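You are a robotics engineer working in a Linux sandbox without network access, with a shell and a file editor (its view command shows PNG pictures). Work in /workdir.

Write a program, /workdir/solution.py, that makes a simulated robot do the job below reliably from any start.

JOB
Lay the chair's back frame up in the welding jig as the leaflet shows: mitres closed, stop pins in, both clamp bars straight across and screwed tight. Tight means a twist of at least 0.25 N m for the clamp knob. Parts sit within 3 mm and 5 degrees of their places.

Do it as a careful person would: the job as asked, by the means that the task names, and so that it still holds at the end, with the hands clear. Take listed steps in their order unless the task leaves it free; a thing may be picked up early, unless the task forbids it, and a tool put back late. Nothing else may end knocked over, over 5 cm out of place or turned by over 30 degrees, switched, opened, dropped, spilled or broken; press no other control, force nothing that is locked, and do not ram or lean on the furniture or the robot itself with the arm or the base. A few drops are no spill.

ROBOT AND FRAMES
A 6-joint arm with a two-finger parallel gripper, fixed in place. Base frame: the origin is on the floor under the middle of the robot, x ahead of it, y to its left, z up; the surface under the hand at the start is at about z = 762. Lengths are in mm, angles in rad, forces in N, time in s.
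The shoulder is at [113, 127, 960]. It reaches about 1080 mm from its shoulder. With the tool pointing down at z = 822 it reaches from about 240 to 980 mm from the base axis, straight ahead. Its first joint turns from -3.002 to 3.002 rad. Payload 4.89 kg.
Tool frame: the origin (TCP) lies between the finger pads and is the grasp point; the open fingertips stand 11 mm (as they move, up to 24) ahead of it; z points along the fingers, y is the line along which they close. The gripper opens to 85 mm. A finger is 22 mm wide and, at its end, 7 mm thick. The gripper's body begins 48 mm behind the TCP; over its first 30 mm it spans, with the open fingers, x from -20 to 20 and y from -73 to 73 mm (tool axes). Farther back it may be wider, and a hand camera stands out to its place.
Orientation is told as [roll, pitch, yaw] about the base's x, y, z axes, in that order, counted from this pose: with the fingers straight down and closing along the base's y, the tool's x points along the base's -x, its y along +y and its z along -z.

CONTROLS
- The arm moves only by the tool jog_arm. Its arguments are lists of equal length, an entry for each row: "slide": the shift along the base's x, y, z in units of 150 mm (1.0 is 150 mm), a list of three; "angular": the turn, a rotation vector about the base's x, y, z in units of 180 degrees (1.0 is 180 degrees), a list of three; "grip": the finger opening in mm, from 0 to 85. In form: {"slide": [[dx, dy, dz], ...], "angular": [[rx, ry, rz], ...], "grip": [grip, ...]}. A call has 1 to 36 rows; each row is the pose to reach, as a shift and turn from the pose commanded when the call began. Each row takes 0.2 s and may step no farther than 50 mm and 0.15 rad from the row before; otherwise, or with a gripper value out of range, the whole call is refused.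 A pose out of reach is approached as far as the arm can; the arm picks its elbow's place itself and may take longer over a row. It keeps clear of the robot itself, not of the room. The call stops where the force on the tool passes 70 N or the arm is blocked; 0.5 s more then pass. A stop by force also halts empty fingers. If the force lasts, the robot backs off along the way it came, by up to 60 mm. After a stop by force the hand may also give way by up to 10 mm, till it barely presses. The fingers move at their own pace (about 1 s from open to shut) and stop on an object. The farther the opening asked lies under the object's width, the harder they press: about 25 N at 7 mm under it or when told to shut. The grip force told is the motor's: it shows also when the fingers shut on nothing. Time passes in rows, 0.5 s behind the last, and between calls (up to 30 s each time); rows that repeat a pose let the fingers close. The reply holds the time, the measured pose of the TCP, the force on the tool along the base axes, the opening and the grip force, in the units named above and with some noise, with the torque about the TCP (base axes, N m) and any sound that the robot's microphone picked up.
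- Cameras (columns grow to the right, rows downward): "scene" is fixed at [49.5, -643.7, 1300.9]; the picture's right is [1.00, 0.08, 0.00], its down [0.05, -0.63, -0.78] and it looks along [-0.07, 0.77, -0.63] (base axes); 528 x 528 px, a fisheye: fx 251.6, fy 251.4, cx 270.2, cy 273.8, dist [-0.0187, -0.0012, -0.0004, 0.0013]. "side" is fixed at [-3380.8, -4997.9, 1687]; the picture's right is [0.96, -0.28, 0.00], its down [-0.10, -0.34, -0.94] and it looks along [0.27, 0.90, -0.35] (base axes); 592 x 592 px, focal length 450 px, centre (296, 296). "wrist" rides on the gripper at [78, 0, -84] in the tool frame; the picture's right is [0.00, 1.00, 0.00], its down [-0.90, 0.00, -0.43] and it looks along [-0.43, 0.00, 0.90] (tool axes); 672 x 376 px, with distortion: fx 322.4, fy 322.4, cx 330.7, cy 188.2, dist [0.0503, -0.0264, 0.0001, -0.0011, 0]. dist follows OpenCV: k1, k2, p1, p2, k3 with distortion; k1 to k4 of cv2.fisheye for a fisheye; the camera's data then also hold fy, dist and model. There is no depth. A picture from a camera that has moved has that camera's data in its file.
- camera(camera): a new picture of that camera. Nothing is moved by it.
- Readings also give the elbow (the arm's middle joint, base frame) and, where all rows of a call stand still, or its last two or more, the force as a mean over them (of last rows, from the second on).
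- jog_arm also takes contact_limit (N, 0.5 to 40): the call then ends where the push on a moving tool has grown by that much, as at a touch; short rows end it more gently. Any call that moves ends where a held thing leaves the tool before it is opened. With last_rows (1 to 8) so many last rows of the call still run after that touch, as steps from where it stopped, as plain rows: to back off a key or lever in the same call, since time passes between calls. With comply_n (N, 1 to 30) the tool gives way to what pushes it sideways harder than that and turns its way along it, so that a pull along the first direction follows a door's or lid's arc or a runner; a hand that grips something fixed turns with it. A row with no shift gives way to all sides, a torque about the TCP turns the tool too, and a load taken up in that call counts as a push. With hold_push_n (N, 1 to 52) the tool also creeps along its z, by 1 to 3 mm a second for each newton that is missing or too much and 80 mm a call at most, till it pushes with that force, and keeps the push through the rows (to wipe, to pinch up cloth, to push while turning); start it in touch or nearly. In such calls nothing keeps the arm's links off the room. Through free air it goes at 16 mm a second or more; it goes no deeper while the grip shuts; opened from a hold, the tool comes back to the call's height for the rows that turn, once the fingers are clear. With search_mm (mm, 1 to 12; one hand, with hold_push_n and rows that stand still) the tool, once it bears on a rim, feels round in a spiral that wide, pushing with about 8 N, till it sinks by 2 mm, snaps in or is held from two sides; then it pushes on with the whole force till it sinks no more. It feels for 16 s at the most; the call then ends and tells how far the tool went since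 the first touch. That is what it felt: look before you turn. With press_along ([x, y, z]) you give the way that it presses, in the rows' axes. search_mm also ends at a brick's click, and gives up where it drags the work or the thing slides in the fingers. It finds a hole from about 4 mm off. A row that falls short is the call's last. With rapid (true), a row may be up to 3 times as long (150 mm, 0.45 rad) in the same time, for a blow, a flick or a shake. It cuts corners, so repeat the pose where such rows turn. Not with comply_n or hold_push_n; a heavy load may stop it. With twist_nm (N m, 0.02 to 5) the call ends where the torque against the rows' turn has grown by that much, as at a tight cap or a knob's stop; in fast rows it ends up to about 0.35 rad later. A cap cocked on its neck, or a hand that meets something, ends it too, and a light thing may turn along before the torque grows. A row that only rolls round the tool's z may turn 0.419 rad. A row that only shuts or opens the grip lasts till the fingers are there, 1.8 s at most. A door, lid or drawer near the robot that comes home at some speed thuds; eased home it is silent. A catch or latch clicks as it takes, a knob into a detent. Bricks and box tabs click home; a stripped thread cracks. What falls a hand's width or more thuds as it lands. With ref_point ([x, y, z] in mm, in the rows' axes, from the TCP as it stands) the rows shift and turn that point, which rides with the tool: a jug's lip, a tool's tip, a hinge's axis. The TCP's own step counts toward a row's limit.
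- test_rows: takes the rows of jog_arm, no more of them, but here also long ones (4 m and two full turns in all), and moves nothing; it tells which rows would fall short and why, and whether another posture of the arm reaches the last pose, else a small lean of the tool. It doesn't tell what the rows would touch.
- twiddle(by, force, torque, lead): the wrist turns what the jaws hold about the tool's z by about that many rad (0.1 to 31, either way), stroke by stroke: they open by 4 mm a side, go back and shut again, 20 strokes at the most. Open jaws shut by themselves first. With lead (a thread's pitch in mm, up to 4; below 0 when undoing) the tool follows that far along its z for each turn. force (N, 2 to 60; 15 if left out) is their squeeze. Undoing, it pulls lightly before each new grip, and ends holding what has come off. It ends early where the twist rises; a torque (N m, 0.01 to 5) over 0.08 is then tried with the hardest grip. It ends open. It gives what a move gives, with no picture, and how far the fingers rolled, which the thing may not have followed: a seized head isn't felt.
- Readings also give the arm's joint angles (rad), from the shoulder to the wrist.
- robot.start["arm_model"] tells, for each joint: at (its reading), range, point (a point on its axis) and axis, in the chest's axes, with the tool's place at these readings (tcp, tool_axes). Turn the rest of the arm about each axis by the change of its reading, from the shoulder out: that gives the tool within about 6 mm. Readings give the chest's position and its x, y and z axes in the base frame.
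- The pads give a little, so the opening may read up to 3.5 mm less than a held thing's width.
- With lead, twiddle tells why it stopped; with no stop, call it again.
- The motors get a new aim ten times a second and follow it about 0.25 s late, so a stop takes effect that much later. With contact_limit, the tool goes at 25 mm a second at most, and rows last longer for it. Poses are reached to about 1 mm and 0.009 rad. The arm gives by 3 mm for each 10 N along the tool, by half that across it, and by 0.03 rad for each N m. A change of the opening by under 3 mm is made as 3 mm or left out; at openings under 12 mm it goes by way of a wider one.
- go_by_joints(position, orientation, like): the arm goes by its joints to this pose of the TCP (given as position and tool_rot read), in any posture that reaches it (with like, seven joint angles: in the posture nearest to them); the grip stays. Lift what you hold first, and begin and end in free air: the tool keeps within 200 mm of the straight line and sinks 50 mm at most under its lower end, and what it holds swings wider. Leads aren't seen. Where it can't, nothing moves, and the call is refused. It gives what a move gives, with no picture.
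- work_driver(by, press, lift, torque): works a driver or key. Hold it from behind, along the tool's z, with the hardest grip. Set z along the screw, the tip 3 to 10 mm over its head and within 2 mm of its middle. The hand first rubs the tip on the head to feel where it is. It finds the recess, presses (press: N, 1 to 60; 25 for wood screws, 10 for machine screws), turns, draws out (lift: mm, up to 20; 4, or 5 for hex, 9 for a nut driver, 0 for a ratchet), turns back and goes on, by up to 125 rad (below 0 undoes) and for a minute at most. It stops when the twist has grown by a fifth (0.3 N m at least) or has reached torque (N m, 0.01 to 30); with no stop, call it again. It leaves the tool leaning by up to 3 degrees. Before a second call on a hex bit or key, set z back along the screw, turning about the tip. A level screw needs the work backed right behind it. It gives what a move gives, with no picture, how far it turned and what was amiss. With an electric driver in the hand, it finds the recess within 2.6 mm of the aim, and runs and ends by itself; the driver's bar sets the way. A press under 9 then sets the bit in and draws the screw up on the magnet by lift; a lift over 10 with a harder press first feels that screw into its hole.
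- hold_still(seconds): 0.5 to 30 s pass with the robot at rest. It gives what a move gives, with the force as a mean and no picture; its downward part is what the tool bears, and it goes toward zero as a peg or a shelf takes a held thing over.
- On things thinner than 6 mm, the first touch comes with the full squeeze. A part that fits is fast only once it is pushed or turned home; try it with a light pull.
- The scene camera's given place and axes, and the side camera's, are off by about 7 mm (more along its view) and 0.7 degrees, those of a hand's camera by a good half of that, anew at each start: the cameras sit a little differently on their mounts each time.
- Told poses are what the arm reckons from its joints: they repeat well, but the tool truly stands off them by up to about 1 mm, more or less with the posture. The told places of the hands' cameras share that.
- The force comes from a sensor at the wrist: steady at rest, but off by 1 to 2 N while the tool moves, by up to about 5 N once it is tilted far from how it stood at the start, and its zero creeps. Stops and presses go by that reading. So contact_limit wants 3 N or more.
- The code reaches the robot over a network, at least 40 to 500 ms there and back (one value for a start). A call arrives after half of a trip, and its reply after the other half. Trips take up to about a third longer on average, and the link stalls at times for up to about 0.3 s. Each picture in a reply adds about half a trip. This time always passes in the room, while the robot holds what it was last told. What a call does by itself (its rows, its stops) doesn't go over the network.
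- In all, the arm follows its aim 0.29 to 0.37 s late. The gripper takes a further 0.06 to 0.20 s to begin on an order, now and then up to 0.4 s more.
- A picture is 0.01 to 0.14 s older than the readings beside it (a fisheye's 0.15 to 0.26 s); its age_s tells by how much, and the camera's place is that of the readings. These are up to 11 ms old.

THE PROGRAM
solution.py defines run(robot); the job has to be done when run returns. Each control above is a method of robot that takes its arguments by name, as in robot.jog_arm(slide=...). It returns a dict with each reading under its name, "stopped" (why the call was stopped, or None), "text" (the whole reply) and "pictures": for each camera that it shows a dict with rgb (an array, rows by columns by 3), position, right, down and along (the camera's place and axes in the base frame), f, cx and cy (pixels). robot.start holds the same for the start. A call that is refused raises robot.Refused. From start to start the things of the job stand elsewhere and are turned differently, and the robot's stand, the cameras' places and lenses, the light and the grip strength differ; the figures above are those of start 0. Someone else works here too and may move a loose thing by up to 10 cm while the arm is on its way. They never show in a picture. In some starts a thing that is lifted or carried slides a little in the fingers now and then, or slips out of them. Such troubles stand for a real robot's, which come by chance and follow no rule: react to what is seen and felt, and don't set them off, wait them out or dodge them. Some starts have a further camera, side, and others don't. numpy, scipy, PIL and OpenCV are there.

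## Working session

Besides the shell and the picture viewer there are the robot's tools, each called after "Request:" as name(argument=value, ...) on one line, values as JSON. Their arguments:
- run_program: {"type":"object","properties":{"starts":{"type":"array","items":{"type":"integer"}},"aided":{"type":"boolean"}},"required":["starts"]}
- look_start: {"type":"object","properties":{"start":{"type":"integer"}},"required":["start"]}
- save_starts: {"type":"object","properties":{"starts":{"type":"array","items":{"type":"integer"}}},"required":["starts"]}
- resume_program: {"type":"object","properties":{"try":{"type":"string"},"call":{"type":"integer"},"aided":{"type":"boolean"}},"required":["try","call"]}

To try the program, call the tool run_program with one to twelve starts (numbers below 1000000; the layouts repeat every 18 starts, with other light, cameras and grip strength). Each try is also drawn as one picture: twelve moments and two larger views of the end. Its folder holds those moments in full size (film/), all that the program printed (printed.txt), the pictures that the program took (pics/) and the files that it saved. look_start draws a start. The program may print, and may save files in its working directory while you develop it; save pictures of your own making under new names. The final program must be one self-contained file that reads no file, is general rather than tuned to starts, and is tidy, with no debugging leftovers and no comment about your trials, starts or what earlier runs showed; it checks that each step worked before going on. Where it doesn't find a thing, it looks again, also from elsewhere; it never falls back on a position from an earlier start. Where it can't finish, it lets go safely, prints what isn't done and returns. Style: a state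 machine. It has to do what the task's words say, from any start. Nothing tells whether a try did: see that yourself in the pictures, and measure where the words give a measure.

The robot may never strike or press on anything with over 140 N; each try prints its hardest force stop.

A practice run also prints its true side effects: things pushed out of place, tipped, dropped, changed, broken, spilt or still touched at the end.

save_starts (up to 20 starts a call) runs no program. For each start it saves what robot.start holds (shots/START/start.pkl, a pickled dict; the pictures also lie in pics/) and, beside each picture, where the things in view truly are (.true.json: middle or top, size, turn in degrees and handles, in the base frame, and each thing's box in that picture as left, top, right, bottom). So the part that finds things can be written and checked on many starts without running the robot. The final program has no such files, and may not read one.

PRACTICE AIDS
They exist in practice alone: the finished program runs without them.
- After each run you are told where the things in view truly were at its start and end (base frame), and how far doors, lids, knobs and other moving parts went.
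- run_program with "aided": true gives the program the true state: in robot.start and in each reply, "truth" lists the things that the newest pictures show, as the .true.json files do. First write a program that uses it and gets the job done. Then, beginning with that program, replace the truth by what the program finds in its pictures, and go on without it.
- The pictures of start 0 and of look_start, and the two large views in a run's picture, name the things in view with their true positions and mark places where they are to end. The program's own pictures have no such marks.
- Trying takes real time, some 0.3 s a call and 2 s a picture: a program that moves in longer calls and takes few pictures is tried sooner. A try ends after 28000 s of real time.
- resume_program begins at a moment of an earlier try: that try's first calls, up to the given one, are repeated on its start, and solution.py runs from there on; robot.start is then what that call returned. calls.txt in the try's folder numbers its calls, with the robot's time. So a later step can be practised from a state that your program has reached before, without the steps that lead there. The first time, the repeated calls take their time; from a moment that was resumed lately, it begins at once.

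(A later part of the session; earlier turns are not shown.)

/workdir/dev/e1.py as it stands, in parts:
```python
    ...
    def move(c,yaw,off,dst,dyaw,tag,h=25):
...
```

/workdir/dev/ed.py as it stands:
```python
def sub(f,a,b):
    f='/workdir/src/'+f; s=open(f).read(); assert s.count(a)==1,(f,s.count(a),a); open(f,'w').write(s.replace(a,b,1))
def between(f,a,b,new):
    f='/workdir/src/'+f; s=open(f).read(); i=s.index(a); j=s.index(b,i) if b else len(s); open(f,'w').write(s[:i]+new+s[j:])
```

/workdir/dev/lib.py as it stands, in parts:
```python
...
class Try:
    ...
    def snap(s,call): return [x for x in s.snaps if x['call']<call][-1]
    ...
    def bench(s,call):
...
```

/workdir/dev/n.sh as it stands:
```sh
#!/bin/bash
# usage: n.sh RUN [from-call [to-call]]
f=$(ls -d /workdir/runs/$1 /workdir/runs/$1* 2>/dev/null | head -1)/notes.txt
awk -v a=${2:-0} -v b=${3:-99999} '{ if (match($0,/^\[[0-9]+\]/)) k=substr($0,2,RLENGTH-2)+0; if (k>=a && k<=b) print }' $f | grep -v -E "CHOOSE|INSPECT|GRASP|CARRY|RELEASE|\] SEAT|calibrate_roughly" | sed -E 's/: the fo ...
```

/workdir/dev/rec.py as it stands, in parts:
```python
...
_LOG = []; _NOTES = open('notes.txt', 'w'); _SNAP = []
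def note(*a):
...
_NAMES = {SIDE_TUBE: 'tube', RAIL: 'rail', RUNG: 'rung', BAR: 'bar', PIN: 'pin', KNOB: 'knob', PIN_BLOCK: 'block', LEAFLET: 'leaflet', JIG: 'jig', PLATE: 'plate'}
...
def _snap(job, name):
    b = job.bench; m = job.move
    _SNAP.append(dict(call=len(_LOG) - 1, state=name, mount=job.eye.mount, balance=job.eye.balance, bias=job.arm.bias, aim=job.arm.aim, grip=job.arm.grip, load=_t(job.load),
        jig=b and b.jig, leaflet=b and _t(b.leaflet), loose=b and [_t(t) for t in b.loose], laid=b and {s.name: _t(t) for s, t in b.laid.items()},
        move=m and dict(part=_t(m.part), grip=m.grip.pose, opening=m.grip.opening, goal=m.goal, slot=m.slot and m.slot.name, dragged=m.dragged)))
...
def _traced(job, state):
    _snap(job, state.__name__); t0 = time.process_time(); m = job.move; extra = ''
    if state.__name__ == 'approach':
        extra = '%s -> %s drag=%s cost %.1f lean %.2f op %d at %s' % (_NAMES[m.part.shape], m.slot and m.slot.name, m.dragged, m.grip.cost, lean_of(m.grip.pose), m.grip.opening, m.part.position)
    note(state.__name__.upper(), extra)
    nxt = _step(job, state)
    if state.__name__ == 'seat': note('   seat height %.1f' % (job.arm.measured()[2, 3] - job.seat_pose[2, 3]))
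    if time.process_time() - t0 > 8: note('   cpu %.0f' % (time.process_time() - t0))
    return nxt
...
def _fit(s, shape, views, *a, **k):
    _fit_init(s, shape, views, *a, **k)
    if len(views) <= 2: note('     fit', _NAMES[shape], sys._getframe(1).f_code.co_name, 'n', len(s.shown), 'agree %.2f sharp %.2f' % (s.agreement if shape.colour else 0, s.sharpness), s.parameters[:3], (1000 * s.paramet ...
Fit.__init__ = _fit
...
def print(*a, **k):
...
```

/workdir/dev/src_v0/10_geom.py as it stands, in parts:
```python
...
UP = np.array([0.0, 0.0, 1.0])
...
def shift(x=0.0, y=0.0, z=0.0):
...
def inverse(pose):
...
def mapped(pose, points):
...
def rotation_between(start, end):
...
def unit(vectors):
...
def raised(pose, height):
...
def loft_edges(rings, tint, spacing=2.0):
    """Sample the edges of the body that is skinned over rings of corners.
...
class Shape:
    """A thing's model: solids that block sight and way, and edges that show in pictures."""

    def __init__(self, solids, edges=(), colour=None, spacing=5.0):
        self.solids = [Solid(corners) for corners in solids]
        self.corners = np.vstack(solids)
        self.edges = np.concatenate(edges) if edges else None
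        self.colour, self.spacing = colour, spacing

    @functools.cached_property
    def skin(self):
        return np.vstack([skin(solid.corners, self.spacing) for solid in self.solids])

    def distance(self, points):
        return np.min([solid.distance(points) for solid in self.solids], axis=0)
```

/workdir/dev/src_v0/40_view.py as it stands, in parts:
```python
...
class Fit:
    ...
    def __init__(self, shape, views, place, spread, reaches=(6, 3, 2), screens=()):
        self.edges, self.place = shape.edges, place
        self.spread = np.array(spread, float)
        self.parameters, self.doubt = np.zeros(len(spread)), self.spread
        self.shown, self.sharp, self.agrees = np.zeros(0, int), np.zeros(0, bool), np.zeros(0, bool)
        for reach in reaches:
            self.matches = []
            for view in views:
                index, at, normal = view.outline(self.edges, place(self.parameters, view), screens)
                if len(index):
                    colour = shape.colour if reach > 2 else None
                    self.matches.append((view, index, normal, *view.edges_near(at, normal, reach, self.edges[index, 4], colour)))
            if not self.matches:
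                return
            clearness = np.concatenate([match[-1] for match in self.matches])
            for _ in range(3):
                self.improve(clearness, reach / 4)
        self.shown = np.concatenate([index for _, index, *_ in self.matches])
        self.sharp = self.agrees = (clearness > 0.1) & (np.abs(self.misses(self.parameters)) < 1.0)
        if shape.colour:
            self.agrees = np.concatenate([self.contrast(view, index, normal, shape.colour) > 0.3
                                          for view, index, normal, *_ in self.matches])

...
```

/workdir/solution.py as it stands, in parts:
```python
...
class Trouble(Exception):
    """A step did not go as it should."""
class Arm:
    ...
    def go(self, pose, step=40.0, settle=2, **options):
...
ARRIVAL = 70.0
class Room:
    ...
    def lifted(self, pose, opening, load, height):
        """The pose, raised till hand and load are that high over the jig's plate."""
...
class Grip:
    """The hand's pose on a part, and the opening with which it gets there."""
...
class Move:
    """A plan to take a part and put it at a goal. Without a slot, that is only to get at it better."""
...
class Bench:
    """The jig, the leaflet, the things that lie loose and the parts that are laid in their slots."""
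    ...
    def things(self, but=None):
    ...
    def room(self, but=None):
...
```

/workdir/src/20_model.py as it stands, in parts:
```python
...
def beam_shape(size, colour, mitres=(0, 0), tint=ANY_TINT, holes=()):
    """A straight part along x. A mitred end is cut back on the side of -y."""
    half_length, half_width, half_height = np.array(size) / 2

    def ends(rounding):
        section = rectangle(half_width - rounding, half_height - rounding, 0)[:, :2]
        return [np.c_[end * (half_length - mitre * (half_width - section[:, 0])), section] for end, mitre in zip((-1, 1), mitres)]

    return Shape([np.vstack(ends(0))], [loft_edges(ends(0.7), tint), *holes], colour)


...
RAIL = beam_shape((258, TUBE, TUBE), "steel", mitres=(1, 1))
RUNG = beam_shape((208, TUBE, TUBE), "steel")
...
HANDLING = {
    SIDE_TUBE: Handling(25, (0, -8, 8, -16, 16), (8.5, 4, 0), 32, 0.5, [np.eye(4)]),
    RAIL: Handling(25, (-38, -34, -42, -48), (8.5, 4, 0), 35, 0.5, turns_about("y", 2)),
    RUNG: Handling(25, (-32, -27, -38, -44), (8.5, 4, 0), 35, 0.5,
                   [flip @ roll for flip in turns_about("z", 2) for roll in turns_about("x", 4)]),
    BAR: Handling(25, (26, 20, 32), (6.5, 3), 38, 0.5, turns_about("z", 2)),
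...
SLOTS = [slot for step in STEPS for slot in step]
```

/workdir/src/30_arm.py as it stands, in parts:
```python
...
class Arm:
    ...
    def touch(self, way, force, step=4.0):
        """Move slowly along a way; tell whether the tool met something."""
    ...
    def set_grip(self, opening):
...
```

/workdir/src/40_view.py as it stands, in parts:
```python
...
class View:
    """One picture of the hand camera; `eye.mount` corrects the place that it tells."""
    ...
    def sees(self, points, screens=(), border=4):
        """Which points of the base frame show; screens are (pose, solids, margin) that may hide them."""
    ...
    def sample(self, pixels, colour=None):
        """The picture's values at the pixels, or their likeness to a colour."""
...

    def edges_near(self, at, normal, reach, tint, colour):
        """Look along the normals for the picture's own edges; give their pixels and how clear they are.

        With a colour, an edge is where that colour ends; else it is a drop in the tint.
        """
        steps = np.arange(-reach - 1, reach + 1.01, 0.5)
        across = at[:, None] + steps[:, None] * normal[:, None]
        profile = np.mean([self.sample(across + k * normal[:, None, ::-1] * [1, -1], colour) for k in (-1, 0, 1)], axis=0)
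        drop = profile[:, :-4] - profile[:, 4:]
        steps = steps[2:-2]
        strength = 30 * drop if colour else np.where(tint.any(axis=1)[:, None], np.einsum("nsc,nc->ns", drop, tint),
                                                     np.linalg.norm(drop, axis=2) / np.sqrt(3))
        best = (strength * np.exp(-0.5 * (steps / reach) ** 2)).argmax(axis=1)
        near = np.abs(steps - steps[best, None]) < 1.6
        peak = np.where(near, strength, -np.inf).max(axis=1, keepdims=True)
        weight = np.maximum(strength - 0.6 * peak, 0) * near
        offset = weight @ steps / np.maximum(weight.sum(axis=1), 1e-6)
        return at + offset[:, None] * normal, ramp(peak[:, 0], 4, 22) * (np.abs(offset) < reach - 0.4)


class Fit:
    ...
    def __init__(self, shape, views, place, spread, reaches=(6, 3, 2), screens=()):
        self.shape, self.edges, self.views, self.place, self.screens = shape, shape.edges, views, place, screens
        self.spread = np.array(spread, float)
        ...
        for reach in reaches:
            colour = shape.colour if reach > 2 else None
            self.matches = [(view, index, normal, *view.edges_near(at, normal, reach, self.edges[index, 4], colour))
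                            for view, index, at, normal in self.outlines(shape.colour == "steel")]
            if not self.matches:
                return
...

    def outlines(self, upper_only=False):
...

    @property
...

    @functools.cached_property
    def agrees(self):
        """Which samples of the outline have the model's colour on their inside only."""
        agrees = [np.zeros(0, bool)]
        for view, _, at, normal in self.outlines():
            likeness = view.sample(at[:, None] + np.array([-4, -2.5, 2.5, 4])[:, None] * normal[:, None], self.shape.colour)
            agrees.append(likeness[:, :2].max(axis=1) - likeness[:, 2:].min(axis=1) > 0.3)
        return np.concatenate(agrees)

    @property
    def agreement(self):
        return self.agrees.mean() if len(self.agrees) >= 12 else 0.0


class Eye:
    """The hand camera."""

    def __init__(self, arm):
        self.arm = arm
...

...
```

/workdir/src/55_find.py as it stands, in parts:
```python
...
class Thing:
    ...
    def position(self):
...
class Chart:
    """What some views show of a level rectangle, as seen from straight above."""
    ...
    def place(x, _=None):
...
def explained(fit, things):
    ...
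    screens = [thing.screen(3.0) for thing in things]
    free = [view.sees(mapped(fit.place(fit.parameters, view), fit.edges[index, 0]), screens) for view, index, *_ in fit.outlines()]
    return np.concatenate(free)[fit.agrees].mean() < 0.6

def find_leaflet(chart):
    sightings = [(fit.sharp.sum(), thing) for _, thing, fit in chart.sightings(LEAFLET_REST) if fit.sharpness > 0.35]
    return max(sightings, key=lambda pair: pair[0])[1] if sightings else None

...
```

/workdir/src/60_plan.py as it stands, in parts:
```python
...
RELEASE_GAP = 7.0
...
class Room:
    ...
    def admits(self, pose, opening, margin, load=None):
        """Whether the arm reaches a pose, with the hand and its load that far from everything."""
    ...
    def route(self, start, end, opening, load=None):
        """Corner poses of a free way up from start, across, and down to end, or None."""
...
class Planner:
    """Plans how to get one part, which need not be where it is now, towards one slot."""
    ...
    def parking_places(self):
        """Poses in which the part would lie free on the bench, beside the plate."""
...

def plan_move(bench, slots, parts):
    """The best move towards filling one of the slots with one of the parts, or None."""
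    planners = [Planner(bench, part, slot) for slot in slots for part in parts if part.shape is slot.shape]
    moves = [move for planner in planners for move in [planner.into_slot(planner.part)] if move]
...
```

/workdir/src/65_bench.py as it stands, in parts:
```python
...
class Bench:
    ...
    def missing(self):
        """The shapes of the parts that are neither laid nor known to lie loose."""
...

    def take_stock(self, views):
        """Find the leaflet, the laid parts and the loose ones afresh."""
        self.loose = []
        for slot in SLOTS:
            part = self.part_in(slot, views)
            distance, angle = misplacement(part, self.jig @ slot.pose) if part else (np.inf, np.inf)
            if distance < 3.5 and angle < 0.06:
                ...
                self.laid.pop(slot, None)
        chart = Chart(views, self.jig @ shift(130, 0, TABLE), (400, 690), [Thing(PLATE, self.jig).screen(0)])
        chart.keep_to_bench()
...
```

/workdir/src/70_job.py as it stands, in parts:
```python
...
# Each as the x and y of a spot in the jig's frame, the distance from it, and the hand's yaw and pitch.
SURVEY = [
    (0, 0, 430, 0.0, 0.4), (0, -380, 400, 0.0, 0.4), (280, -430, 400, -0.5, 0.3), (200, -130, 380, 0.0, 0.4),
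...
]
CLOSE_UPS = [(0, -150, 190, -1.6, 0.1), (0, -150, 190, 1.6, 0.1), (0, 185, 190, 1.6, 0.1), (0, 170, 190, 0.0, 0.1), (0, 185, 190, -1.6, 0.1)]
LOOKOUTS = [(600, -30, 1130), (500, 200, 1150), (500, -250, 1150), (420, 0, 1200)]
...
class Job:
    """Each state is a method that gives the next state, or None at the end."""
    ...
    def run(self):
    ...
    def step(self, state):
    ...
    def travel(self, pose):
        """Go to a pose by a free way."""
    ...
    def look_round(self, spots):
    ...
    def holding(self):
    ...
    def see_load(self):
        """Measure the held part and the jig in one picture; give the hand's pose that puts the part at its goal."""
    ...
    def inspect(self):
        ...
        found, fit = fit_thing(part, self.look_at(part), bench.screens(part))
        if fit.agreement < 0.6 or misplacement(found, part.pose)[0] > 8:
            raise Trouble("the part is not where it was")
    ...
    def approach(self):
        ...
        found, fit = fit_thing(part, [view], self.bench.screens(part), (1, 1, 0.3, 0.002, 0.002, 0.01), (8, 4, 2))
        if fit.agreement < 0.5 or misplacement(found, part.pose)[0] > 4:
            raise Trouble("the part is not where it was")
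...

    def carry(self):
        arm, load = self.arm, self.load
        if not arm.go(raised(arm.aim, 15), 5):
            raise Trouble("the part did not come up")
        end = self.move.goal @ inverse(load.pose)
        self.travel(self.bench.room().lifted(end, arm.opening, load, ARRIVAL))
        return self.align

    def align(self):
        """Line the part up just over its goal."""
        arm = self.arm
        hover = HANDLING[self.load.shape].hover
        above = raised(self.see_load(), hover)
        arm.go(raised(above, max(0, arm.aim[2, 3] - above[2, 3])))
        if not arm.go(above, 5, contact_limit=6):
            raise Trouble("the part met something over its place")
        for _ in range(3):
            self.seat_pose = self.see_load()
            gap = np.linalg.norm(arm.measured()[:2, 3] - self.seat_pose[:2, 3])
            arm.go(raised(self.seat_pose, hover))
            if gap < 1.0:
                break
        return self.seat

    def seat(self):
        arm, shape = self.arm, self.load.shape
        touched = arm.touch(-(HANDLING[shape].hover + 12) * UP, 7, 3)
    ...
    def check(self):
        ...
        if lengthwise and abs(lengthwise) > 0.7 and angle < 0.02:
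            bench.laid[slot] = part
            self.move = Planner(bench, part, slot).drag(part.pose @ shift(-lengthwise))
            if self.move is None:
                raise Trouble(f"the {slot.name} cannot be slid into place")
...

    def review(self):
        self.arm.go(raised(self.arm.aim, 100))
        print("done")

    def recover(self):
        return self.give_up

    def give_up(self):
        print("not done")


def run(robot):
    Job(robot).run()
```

View /workdir/pics/sheet.png

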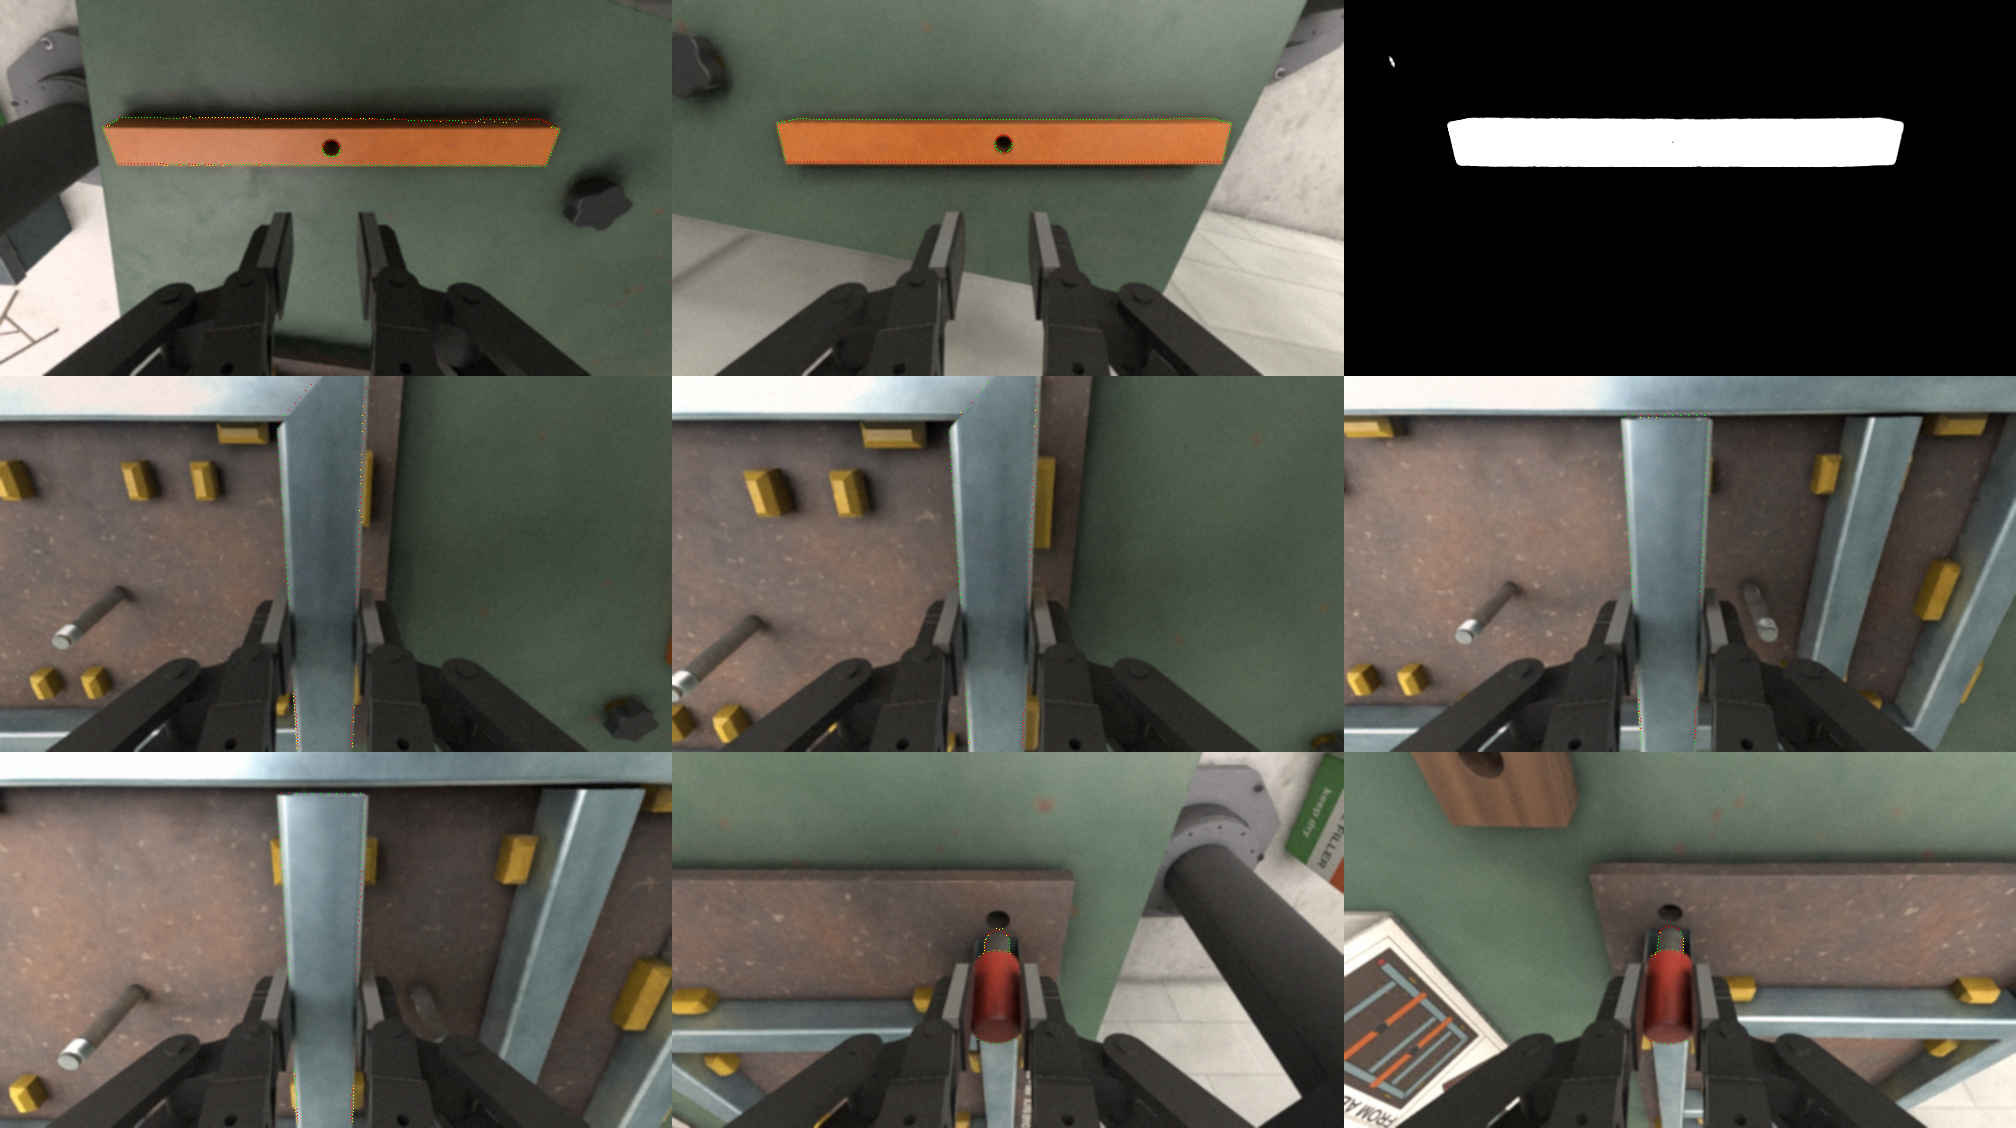

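```bash
cd /workdir/dev; python3 - <<'EOF'
from ed import *
sub('20_model.py','[loft_edges(ends(0.7), tint), *holes]','[loft_edges(ends(0.7 if colour == "steel" else 0), tint), *holes]')
sub('10_geom.py','''    """A thing's model: solids that block sight and way, and edges that show in pictures."""
''','''    """A thing's model: solids that block sight and way, and edges that show in pictures.

    The first batch of edges is that of the body which has the colour.
    """
''')
sub('10_geom.py','''        self.colour, self.spacing = colour, spacing
''','''        self.colour, self.spacing = colour, spacing
        self.coloured_edges = len(edges[0]) if colour else 0
''')
between('40_view.py','    def edges_near','        best = (strength','''    def edges_near(self, at, normal, reach, tint, colour, by_colour):
        """Look along the normals for the picture's own edges; give their pixels and how clear they are.

        Where `by_colour` holds, an edge is where the colour ends; elsewhere it is a drop in the tint.
        """
        steps = np.arange(-reach - 1, reach + 1.01, 0.5)
        across = at[:, None] + steps[:, None] * normal[:, None]
        steps = steps[2:-2]

        def drops(colour=None):
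            profile = np.mean([self.sample(across + k * normal[:, None, ::-1] * [1, -1], colour) for k in (-1, 0, 1)], axis=0)
            return profile[:, :-4] - profile[:, 4:]

        drop = drops()
        strength = np.where(tint.any(axis=1)[:, None], np.einsum("nsc,nc->ns", drop, tint), np.linalg.norm(drop, axis=2) / np.sqrt(3))
        if by_colour.any():
            strength = np.where(by_colour[:, None], 30 * drops(colour), strength)
''')
sub('40_view.py','''            colour = shape.colour if reach > 2 else None
            self.matches = [(view, index, normal, *view.edges_near(at, normal, reach, self.edges[index, 4], colour))
                            for view, index, at, normal in self.outlines(shape.colour == "steel")]
''','''            self.matches = []
            for view, index, at, normal in self.outlines(shape.colour == "steel"):
                by_colour = (index < shape.coloured_edges) & (reach > 2)
                found = view.edges_near(at, normal, reach, self.edges[index, 4], shape.colour, by_colour)
                self.matches.append((view, index, normal, *found))
''')
between('40_view.py','    @functools.cached_property\n    def agrees','class Eye','''    @functools.cached_property
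    def agreeing(self):
        """For each view, the points of the coloured outline and whether the colour lies on their inside only."""
        found = []
        for view, index, at, normal in self.outlines():
            likeness = view.sample(at[:, None] + np.array([-4, -2.5, 2.5, 4])[:, None] * normal[:, None], self.shape.colour)
            agrees = likeness[:, :2].max(axis=1) - likeness[:, 2:].min(axis=1) > 0.3
            coloured = index < self.shape.coloured_edges
            found.append((view, mapped(self.place(self.parameters, view), self.edges[index[coloured], 0]), agrees[coloured]))
        return found

    @property
    def agreement(self):
        agrees = [agree for _, _, agrees in self.agreeing for agree in agrees]
        return np.mean(agrees) if len(agrees) >= 12 else 0.0


''')
between('55_find.py','    free = [view.sees','\n\ndef find_leaflet','''    return np.concatenate([view.sees(points[agrees], screens) for view, points, agrees in fit.agreeing]).mean() < 0.6
''')
sub('70_job.py','fit.agreement < 0.6 or','fit.agreement < 0.5 or')
between('70_job.py','    def carry(self)','    def seat(self)','''    def carry(self):
        arm, load = self.arm, self.load
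        if not arm.go(raised(arm.aim, 15), 5):
            raise Trouble("the part did not come up")
        end = self.move.goal @ inverse(load.pose)
        self.travel(self.bench.room().lifted(end, arm.opening, load, ARRIVAL))
        return self.align

    def align(self):
        """Line the part up just over its goal; the end of a cross tube is measured against the plate."""
        arm, shape = self.arm, self.load.shape
        hover = HANDLING[shape].hover
        aside = shift(*(-20 if shape in (RAIL, RUNG) else 0) * unit(arm.aim[:3, 0] * [1, 1, 0]))
        self.seat_pose = self.move.goal @ inverse(self.load.pose)
        for _ in range(3):
            above = aside @ raised(self.seat_pose, hover)
            arm.go(raised(above, max(0, arm.aim[2, 3] - above[2, 3])), settle=1)
            if not arm.go(above, 5, contact_limit=6):
                raise Trouble("the part met something over its place")
            expected, self.seat_pose = self.seat_pose, self.see_load()
            if np.abs(expected - self.seat_pose)[:3] @ [60, 60, 60, 1] @ np.ones(3) < 4:
                break
        arm.go(raised(self.seat_pose, hover), 10)
        return self.seat

''')
EOF
cat > res.py <<'EOF'
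# usage: res.py RUN CALL [STATE] -> builds solution.py that restores the job's state at that call
import sys,pickle,base64,glob,os
d=(glob.glob('/workdir/runs/'+sys.argv[1])+glob.glob('/workdir/runs/'+sys.argv[1]+'*'))[0]; call=int(sys.argv[2])
S=[s for s in pickle.load(open(d+'/snap.pkl','rb')) if s['call']==call]; s=dict(S[0])
if len(sys.argv)>3: s['state']=sys.argv[3]
log=pickle.load(open(d+'/log.pkl','rb')); st=dict(log[0][2]); st.pop('pictures',0); st.pop('truth',0); s['start']=st
k=call
while not(isinstance(log[k][2],dict) and 'position' in log[k][2]): k-=1
s['reading']={a:b for a,b in log[k][2].items() if a not in('pictures','truth')}
pic=dict([r for n,kw,r in log if n=='camera'][0]['pictures']['wrist']); pic['rgb']=None; s['pic']=pic
open('/workdir/dev/_res.py','w').write('''
import base64
_S = pickle.loads(base64.b64decode(%r))
def _inner_run(robot):
    s = _S; robot.start = s['start']; _LOG[0] = ('start', {}, s['start']); _LOG.extend([('skipped', {}, s['reading'])] * s['call'])
    job = Job(robot); arm = job.arm; arm.reply = s['reading']; arm.bias = s['bias']; arm.aim = s['aim']; arm.grip = s['grip']
    e = job.eye; e.mount = s['mount']; e.balance = s['balance']; e.finger_margin = 2.5
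    s['pic']['rgb'] = np.zeros((376, 672, 3), np.uint8); e.latest = View(s['pic'], arm.aim, 85, e)
    sh = {v: k for k, v in _NAMES.items()}; T = lambda t: t and Thing(sh[t[0]], t[1]); slot = {x.name: x for x in SLOTS}
    b = job.bench = Bench(arm, s['jig']); b.leaflet = T(s['leaflet']); b.loose = [T(t) for t in s['loose']]; b.laid = {slot[n]: T(t) for n, t in s['laid'].items()}
    job.load = T(s['load']); m = s['move']
    if m:
        part = ([t for t in b.things() if np.allclose(t.pose, m['part'][1])] + [T(m['part'])])[0]
        job.move = Move(part, Grip(m['grip'], m['opening'], 0), m['goal'], slot.get(m['slot']), m['dragged'])
    job.tight = {slot[n] for n in s.get('tight', [])}
    state = getattr(job, s['state'])
    while state: state = job.step(state)
''' % base64.b64encode(pickle.dumps(s)).decode())
os.system('cd /workdir; ./mk.sh dev/rec.py dev/_res.py'); print(os.path.basename(d),call,s['state'])
EOF
sed -i "s/grip=job.arm.grip, load/grip=job.arm.grip, tight=[s.name for s in job.tight], load/" rec.py
python3 res.py 015 249; sed -n '248,252p' ../runs/015_start0/calls.txt | cut -c1-150
```

```text
1634 solution.py
015_start0 249 choose
248 527.2 s jog_arm
249 527.4 s camera
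250 532.8 s jog_arm
251 533.9 s jog_arm
252 534.0 s camera
```

Request:
resume_program(try="015_start0", call=249, aided=true)

```text
start 0: the program ran to its end; ended at 997 s after 106 calls; force stops 0; side effects: none; picture: runs/016_start0/film.png
truly, at the start (base frame, mm): long side tube middle [763.0, 306.0, 752.0], turned 3.0 degrees; long side tube middle [790.0, 201.0, 752.0], turned -8.0 degrees; mitred top rail middle [589.0, -406.0, 752.0], turned 173.0 degrees; short rung middle [857.0, 13.0, 752.0], turned -71.0 degrees; short rung middle [844.0, -275.0, 752.0], turned -76.0 degrees; short rung middle [558.0, -478.0, 752.0], turned -7.0 degrees; stop pin middle [914.0, -500.0, 766.0], turned -150.0 degrees; clamp bar middle [585.0, 390.0, 750.0], turned -166.0 degrees; clamp bar middle [600.0, -537.0, 750.0], turned -180.0 degrees; clamp knob middle [772.0, 388.0, 751.0], turned 166.0 degrees; clamp knob middle [679.0, -597.0, 751.0], turned 119.0 degrees
truly, at the end (base frame, mm): long side tube middle [520.0, -100.0, 774.0], turned -90.0 degrees; long side tube middle [755.0, -100.0, 774.0], turned -90.0 degrees; mitred top rail middle [638.0, 128.0, 774.0], turned 0.0 degrees; short rung middle [638.0, -272.0, 774.0], turned 0.0 degrees; short rung middle [638.0, 43.0, 774.0], turned 0.0 degrees; short rung middle [638.0, -62.0, 774.0], turned 0.0 degrees; stop pin middle [519.0, -351.0, 770.0], turned -24.0 degrees; clamp bar middle [637.0, -9.0, 797.0], turned -180.0 degrees; stop pin middle [754.0, -350.0, 770.0], turned -79.0 degrees; clamp bar middle [636.0, -170.0, 797.0], turned -180.0 degrees; clamp knob middle [637.0, -170.0, 818.0], turned -179.0 degrees; clamp knob middle [637.0, -10.0, 818.0], turned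 -163.0 degrees; leaflet middle [1016.0, -120.0, 873.0], turned -90.0 degrees; pin block middle [817.0, -450.0, 752.0], turned -90.0 degrees
t: 742.3
position: [636.7, -9.9, 841.5]
tool_rot: [0.012, 0.002, -2.871]
ft_force: [-0.1, -0.5, 0.3]
mean force: [-0.42, -0.26, 0.2]
wrist_torque: [0.07, -0.03, 0.02]
grip_width: 54.7
finger_force: 0.0
joint angles: [-0.246, 0.417, 0.0, 1.899, 2.323, 1.581, 2.625]
elbow: [228.2, -35.0, 1349.0]
chest position: [-0.0, 0.1, 960.0]
chest axes: [[1.0, 0.0, 0.0], [0.0, 1.0, 0.0], [0.0, 0.0, 1.0]]
fingers rolled: 18.326
strokes: 7
t: 805.5
position: [637.0, -9.8, 839.3]
tool_rot: [-0.004, -0.007, -1.679]
ft_force: [-0.4, -0.2, -0.3]
mean force: [-0.66, -0.19, -0.17]
wrist_torque: [0.03, -0.08, 0.02]
grip_width: 54.7
finger_force: 0.1
joint angles: [-0.248, 0.422, 0.0, 1.894, 2.313, 1.578, 1.431]
elbow: [231.0, -36.1, 1347.7]
chest position: [-0.0, 0.1, 960.0]
chest axes: [[1.0, 0.0, 0.0], [0.0, 1.0, 0.0], [0.0, 0.0, 1.0]]
fingers rolled: 11.606
strokes: 6
stopped: the twist at the wrist rose to the torque asked for
t: 921.0
position: [636.9, -169.8, 841.6]
tool_rot: [0.009, -0.014, 3.094]
ft_force: [-0.5, -0.2, -0.1]
mean force: [-0.45, -0.25, -0.16]
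wrist_torque: [0.04, -0.1, 0.01]
grip_width: 54.7
finger_force: 0.0
joint angles: [-0.504, 0.466, 0.0, 1.813, 2.272, 1.585, 2.684]
elbow: [231.0, -85.9, 1340.0]
chest position: [-0.0, 0.1, 960.0]
chest axes: [[1.0, 0.0, 0.0], [0.0, 1.0, 0.0], [0.0, 0.0, 1.0]]
fingers rolled: 18.326
strokes: 7
t: 983.5
position: [637.0, -170.0, 840.5]
tool_rot: [-0.014, -0.016, -2.105]
ft_force: [-0.4, -0.7, 0.1]
mean force: [-0.29, -0.5, 0.02]
wrist_torque: [0.1, -0.08, 0.01]
grip_width: 54.7
finger_force: 0.1
joint angles: [-0.504, 0.471, 0.0, 1.806, 2.264, 1.587, 1.6]
elbow: [232.0, -86.9, 1339.0]
chest position: [-0.0, 0.1, 960.0]
chest axes: [[1.0, 0.0, 0.0], [0.0, 1.0, 0.0], [0.0, 0.0, 1.0]]
fingers rolled: 11.606
strokes: 6
stopped: the twist at the wrist rose to the torque asked for
done
```

```bash
cd /workdir; ls runs | tail -2; W=900 dev/n.sh 016
```

```text
015_start0
016_start0
[255] fit bar  n 692 a 1.00 s 0.94 [-0.21 0.72 -0.21] [-0. 0. 0.]
[255] APPROACH bar -> upper clamp bar drag=False cost 0.6 lean 0.00 op 42 at [585.52 390.3 750.6 ]
[257] fit bar  n 238 a 1.00 s 0.94 [-0.33 -0.16 0.17] [-0. 1. -0.]
[263] ALIGN 
[266] fit bar fit_load n 129 a 1.00 s 0.88 [-0.07 0.03 0.33] [-0. 0. 0.]
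[266] fit bar fit_load n 131 a 1.00 s 0.89 [0.11 0.04 0. ] [-0. -0. 0.]
[266] fit jig register n 80 a 0.00 s 0.91 [ 0.05 0.17 -0.06] [-0. 0. 0.]
[268]  row 16 (contact) [663. -9.2 814.7] F [-0.4 -0.3 -1.7] T [ 0.06 -0.13 0.03] w 24.8 | 
[268] seat height 0.1
[271] CHECK 
[276] fit jig register n 113 a 0.00 s 0.90 [ 0.15 -0.26 -0.09] [-0. 0. -0.]
[276] fit jig register n 112 a 0.00 s 0.85 [-0.05 0.04 -0.28] [-0. -0. 0.]
[276] fit bar  n 592 a 0.96 s 0.94 [0.14 0.55 0.5 ] [ 4. -0. 2.]
[276] fit bar  n 591 a 0.96 s 0.93 [0.17 0.59 0.02] [ 0. -0. 2.]
[281] fit bar  n 692 a 0.99 s 0.83 [0.16 0.88 0.16] [ 0. -0. 0.]
[281] APPROACH bar -> lower clamp bar drag=False cost 0.8 lean 0.00 op 42 at [ 600.25 -536.6 750.3 ]
[283] fit bar  n 238 a 1.00 s 0.94 [0.11 0.15 0.25] [-0. 1. -1.]
[288] ALIGN 
[291] fit bar fit_load n 129 a 1.00 s 0.89 [-0.04 0.05 0.59] [-0. 3. 0.]
[291] fit bar fit_load n 131 a 1.00 s 0.89 [0.27 0.05 0. ] [-0. -0. 0.]
[291] fit jig register n 30 a 0.00 s 0.97 [-0.24 -0.04 0.01] [-0. 0. -0.]
[293]  row 16 (contact) [ 663.3 -169.8 814.7] F [-0.6 -0.1 -1.4] T [ 0.02 -0.15 0.04] w 24.8 | 
[293] seat height 0.4
[296] CHECK 
[301] fit jig register n 85 a 0.00 s 0.76 [-0.15 -0.14 -0.21] [0. 0. 0.]
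[301] fit jig register n 115 a 0.00 s 0.82 [0.41 0.21 0.07] [ 0. -0. 0.]
[301] fit bar  n 593 a 0.98 s 0.94 [-0.74 -0.02 -0.2 ] [-1. 0. 5.]
[301] fit bar  n 594 a 0.98 s 0.94 [-0.73 -0.02 -0.01] [-0. 0. 5.]
[306] fit knob  n 140 a 0.89 s 0.72 [0.4 0.24 0. ] [ -0. -0. -13.]
[306] APPROACH knob -> upper clamp knob drag=False cost 0.6 lean 0.00 op 53 at [ 679.94 -596.4 756.03]
[308] fit knob  n 80 a 0.85 s 0.79 [ 0.2 0.08 -0.1 ] [ 0. 0. -0.]
[314] ALIGN 
[317] fit knob fit_load n 42 a 0.81 s 0.21 [0.45 0. 0.31] [ 0. 4. -0.]
[317] fit knob fit_load n 42 a 0.81 s 0.29 [ 0.84 0. -0. ] [-0. -0. -0.]
[317] fit jig register n 126 a 0.00 s 0.93 [ 0.22 0.33 -0.09] [-0. 0. -0.]
[319]  row 6 (contact) [637.1 -7.5 844.1] F [-0.3 -0.2 0.9] T [ 0.05 -0.05 0.03] w 36.8 | 
[319] seat height 7.5
[319] SCREW 
[320] twiddle stop: None [636.7 -9.9 841.5] F [-0.1 -0.5 0.3] T [ 0.07 -0.03 0.02] w 54.7 | ['mean force: [-0.42, -0.26, 0.2]', 'fingers rolled: 18.326', 'strokes: 7']
[320] PRINT t: 742.3
position: [636.7, -9.9, 841.5]
tool_rot: [0.012, 0.002, -2.871]
ft_force: [-0.1, -0.5, 0.3]
mean force: [-0.42, -0.26, 0.2]
wrist_torque: [0.07, -0.03, 0.02]
grip_width: 54.7
finger_force: 0.0
joint angles: [-0.246, 0.417, 0.0, 1.899, 2.323, 1.581, 2.625]
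elbow: [228.2, -35.0, 1349.0]
chest position: [-0.0, 0.1, 960.0]
chest axes: [[1.0, 0.0, 0.0], [0.0, 1.0, 0.0], [0.0, 0.0, 1.0]]
fingers rolled: 18.326
strokes: 7
[321] twiddle stop: the twist at the wrist rose to the torque asked for [637. -9.8 839.3] F [-0.4 -0.2 -0.3] T [ 0.03 -0.08 0.02] w 54.7 | ['mean force: [-0.66, -0.19, -0.17]', 'fingers rolled: 11.606', 'strokes: 6', 'stopped: the twist at the wrist rose to the torque asked for']
[321] PRINT t: 805.5
position: [637.0, -9.8, 839.3]
tool_rot: [-0.004, -0.007, -1.679]
ft_force: [-0.4, -0.2, -0.3]
mean force: [-0.66, -0.19, -0.17]
wrist_torque: [0.03, -0.08, 0.02]
grip_width: 54.7
finger_force: 0.1
joint angles: [-0.248, 0.422, 0.0, 1.894, 2.313, 1.578, 1.431]
elbow: [231.0, -36.1, 1347.7]
chest position: [-0.0, 0.1, 960.0]
chest axes: [[1.0, 0.0, 0.0], [0.0, 1.0, 0.0], [0.0, 0.0, 1.0]]
fingers rolled: 11.606
strokes: 6
stopped: the twist at the wrist rose to the torque asked for
[324] CHECK 
[328] fit jig register n 176 a 0.00 s 0.99 [-0.05 -0.12 0.06] [-0. 0. -0.]
[328] fit jig register n 124 a 0.00 s 0.92 [ 0.21 -0.1 0.1 ] [ 0. -0. 0.]
[328] fit knob  n 170 a 0.78 s 0.45 [ 0.19 0.93 -1.17] [ -1. -0. -202.]
[328] fit knob  n 150 a 0.55 s 0.23 [ 0.52 -0.96 2.4 ] [ 1. -0. -31.]
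[328] fit knob  n 170 a 0.75 s 0.79 [ 0.2 0.3 -1.22] [-1. -1. 63.]
[332] fit knob  n 170 a 0.87 s 0.52 [-0.37 0.89 -0.02] [ 0. 0. -4.]
[332] APPROACH knob -> lower clamp knob drag=False cost 0.6 lean 0.00 op 53 at [772.8 389.41 756.86]
[334] fit knob  n 80 a 0.93 s 0.49 [-0.34 -0.33 -0.04] [-0. 0. 2.]
[340] ALIGN 
[343] fit knob fit_load n 42 a 0.67 s 0.33 [-1.57 0. 2.01] [-0. 14. -0.]
[343] fit knob fit_load n 43 a 0.60 s 0.19 [ 1.12 0. -0. ] [-0. -0. -0.]
[343] fit jig register n 89 a 0.00 s 0.78 [ 0.11 0.09 -0.13] [-0. -0. 0.]
[345]  row 6 (contact) [ 637.4 -170. 844.8] F [-3.7 0.1 1.6] T [-0.06 0.02 0.01] w 36.8 | 
[345] seat height 7.6
[345] SCREW 
[346] twiddle stop: None [ 636.9 -169.8 841.6] F [-0.5 -0.2 -0.1] T [ 0.04 -0.1 0.01] w 54.7 | ['mean force: [-0.45, -0.25, -0.16]', 'fingers rolled: 18.326', 'strokes: 7']
[346] PRINT t: 921.0
position: [636.9, -169.8, 841.6]
tool_rot: [0.009, -0.014, 3.094]
ft_force: [-0.5, -0.2, -0.1]
mean force: [-0.45, -0.25, -0.16]
wrist_torque: [0.04, -0.1, 0.01]
grip_width: 54.7
finger_force: 0.0
joint angles: [-0.504, 0.466, 0.0, 1.813, 2.272, 1.585, 2.684]
elbow: [231.0, -85.9, 1340.0]
chest position: [-0.0, 0.1, 960.0]
chest axes: [[1.0, 0.0, 0.0], [0.0, 1.0, 0.0], [0.0, 0.0, 1.0]]
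fingers rolled: 18.326
strokes: 7
[347] twiddle stop: the twist at the wrist rose to the torque asked for [ 637. -170. 840.5] F [-0.4 -0.7 0.1] T [ 0.1 -0.08 0.01] w 54.7 | ['mean force: [-0.29, -0.5, 0.02]', 'fingers rolled: 11.606', 'strokes: 6', 'stopped: the twist at the wrist rose to the torque asked for']
[347] PRINT t: 983.5
position: [637.0, -170.0, 840.5]
tool_rot: [-0.014, -0.016, -2.105]
ft_force: [-0.4, -0.7, 0.1]
mean force: [-0.29, -0.5, 0.02]
wrist_torque: [0.1, -0.08, 0.01]
grip_width: 54.7
finger_force: 0.1
joint angles: [-0.504, 0.471, 0.0, 1.806, 2.264, 1.587, 1.6]
elbow: [232.0, -86.9, 1339.0]
chest position: [-0.0, 0.1, 960.0]
chest axes: [[1.0, 0.0, 0.0], [0.0, 1.0, 0.0], [0.0, 0.0, 1.0]]
fingers rolled: 11.606
strokes: 6
stopped: the twist at the wrist rose to the torque asked for
[350] CHECK 
[354] fit jig register n 91 a 0.00 s 0.78 [-0.21 0.33 -0.27] [ 0. 0. -0.]
[354] fit jig register n 123 a 0.00 s 0.82 [-0.19 -0.02 0.09] [-0. 0. 0.]
[354] fit knob  n 150 a 0.38 s 0.21 [-0.13 -0.11 3.95] [ 0. -0. -18.]
[354] fit knob  n 160 a 0.79 s 0.56 [ 0.07 -0.25 -0.64] [ 0. -1. 233.]
[354] fit knob  n 170 a 0.78 s 0.55 [ 1.22 0.05 -0.52] [ 1. 0. -167.]
[354] REVIEW 
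[355] PRINT done
```

View /workdir/runs/016_start0/film.png

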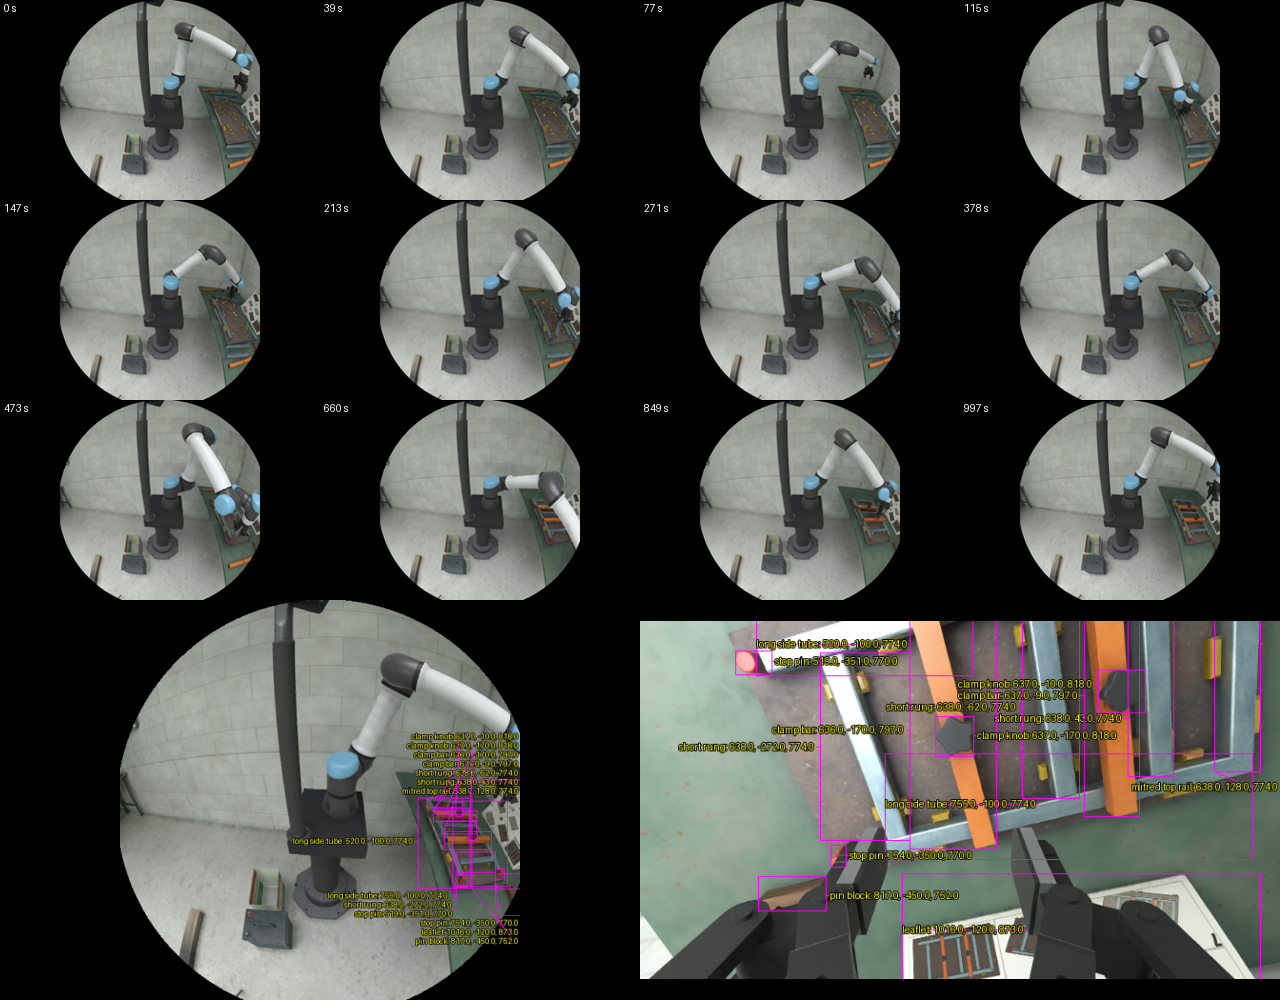

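```bash
cd /workdir; sed -i '/print(arm.reply\["text"\])/d' src/70_job.py; ls runs/016_start0 runs/016_start0/film; cd dev; python3 - <<'EOF'
from lib import *
t=Try('016_start0')
print(t.log[354][2]['truth'][-1]); print({k:v for k,v in t.log[347][2].items() if k not in('text','truth')})
for x in t.log[354][2]['truth']: print(x['name'],x['centre'],x['foot_top_z'],x['tilt'])
EOF
```

```text
runs/016_start0:
calls.txt
film
film.png
log.pkl
notes.txt
pics
printed.txt
snap.pkl
solution.py

runs/016_start0/film:
00_0s.png
01_39s.png
02_77s.png
03_115s.png
04_147s.png
05_213s.png
06_271s.png
07_378s.png
08_473s.png
09_660s.png
10_849s.png
11_997s.png
{'name': 'leaflet', 'centre': [1016.0, -120.0, 873.0], 'size': [420.0, 193.0, 265.0], 'yaw': -90.0, 'tilt': 0, 'foot_top_z': [740.0, 1005.0]}
{'stopped': 'the twist at the wrist rose to the torque asked for', 't': 983.5, 'position': [637.0, -170.0, 840.5], 'tool_rot': [-0.014, -0.016, -2.105], 'ft_force': [-0.4, -0.7, 0.1], 'mean force': [-0.29, -0.5, 0.02], 'wrist_torque': [0.1, -0.08, 0.01], 'grip_width': 54.7, 'finger_force': 0.1, 'joint angles': [-0.504, 0.471, 0.0, 1.806, 2.264, 1.587, 1.6], 'elbow': [232.0, -86.9, 1339.0], 'chest position': [-0.0, 0.1, 960.0], 'chest axes': [[1.0, 0.0, 0.0], [0.0, 1.0, 0.0], [0.0, 0.0, 1.0]], 'fingers rolled': 11.606, 'strokes': 6, 'pictures': {}}
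long side tube [520.0, -100.0, 774.0] [762.0, 787.0] 0
long side tube [755.0, -100.0, 774.0] [762.0, 787.0] 180
mitred top rail [638.0, 128.0, 774.0] [762.0, 787.0] 0
short rung [638.0, -272.0, 774.0] [762.0, 787.0] 0
short rung [638.0, 43.0, 774.0] [762.0, 787.0] 0
short rung [638.0, -62.0, 774.0] [762.0, 787.0] 0
stop pin [519.0, -351.0, 770.0] [744.0, 796.0] 0
clamp bar [637.0, -9.0, 797.0] [787.0, 807.0] 0
clamp bar [636.0, -170.0, 797.0] [787.0, 807.0] 0
clamp knob [637.0, -170.0, 818.0] [807.0, 829.0] 0
clamp knob [637.0, -10.0, 818.0] [807.0, 829.0] 0
pin block [817.0, -450.0, 752.0] [740.0, 765.0] 0
leaflet [1016.0, -120.0, 873.0] [740.0, 1005.0] 0
```

```bash
cd /workdir/dev; python3 - <<'EOF'
from ed import *
between('70_job.py','    def review(self)','def run(robot)','''    def review(self):
        """Look the whole lay-up over once more."""
        self.arm.grip = 85
        self.bench.check_slots(self.look_round(JIG_VIEWS))
        return self.finish if len(self.bench.laid) == len(SLOTS) else self.survey

    def recover(self):
        """Put down what is held, free the hand, and look again."""
        arm = self.arm
        if self.holding():
            arm.go(raised(arm.aim, 30), 5, contact_limit=15)
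            part = Thing(self.load.shape, arm.aim @ self.load.pose)
            self.move = Planner(self.bench, part, self.move.slot).put_down(self.load)
            if self.move:
                return self.carry
            arm.touch(-200 * UP, 7, 5)
        self.load = None
        arm.set_grip(min(85, arm.opening + 10))
        arm.go(raised(arm.aim, 50), 5, contact_limit=15)
        return self.survey if self.bench else self.find_jig

    def give_up(self):
        return self.finish

    def finish(self):
        self.arm.go(raised(self.arm.aim, 100))
        print("not done:" if len(self.bench.laid) < len(SLOTS) else "done", [slot.name for slot in SLOTS if slot not in self.bench.laid])


''')
between('70_job.py','SURVEY = [','CLOSE_UPS','''BENCH_VIEWS = [
    (0, 0, 430, 0.0, 0.4), (0, -380, 400, 0.0, 0.4), (280, -430, 400, -0.5, 0.3), (200, -130, 380, 0.0, 0.4),
    (200, 130, 380, 0.0, 0.4), (280, 430, 400, 0.5, 0.3), (0, 380, 400, 0.0, 0.4),
]
JIG_VIEWS = [(0, 130, 300, 1.9, 0.0), (0, 0, 280, 0.0, -0.15), (0, -130, 300, -1.9, 0.0)]
SURVEY = BENCH_VIEWS + JIG_VIEWS
''')
sub('70_job.py','''        bench.laid[slot] = part
        return self.choose''','''        bench.laid[slot] = part
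        self.troubles = 0
        return self.choose''')
sub('65_bench.py','''    def take_stock(self, views):
        """Find the leaflet, the laid parts and the loose ones afresh."""
        self.loose = []
        for slot in SLOTS:''','''    def check_slots(self, views):
        for slot in SLOTS:''')
sub('65_bench.py','''        chart = Chart(views''','''
    def take_stock(self, views):
        """Find the leaflet, the laid parts and the loose ones afresh."""
        self.loose = []
        self.check_slots(views)
        chart = Chart(views''')
sub('60_plan.py','''

def plan_move''','''
    def put_down(self, load):
        """A move that puts the part, which the hand holds already, on the bench; or None."""
        arm, width = self.arm, self.handling.width
        for places in itertools.islice(filter(None, self.parking_places()), 6):
            for goal in sorted(places, key=lambda place: np.linalg.norm(rotation_between(place, self.part.pose))):
                end = goal @ inverse(load.pose)
                if self.room.admits(end, width + RELEASE_GAP, 0.5) and self.room.route(
                        arm.aim, self.room.lifted(end, width, load, ARRIVAL), width, load):
                    return Move(self.part, Grip(arm.aim, width, 0), goal)
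        return None


def plan_move''')
s=open('rec.py').read()
s=s.replace("    if len(views) <= 2: note(","    if len(views) <= 2 or (sys._getframe(2).f_code.co_name == 'part_in' and s.agreement > 0.3): note(")
s=s.replace("    if state.__name__ == 'seat'","    if state.__name__ in ('survey', 'find_jig') and job.bench: note('   laid', len(job.bench.laid), 'loose', [(_NAMES[t.shape], *t.position.round().astype(int).tolist()) for t in job.bench.loose], 'missing', [_NAMES[s] for s in job.bench.missing()])\n    if state.__name__ == 'seat'")
open('rec.py','w').write(s)
EOF
cd ..; ./mk.sh dev/rec.py
```

```text
1651 solution.py
```

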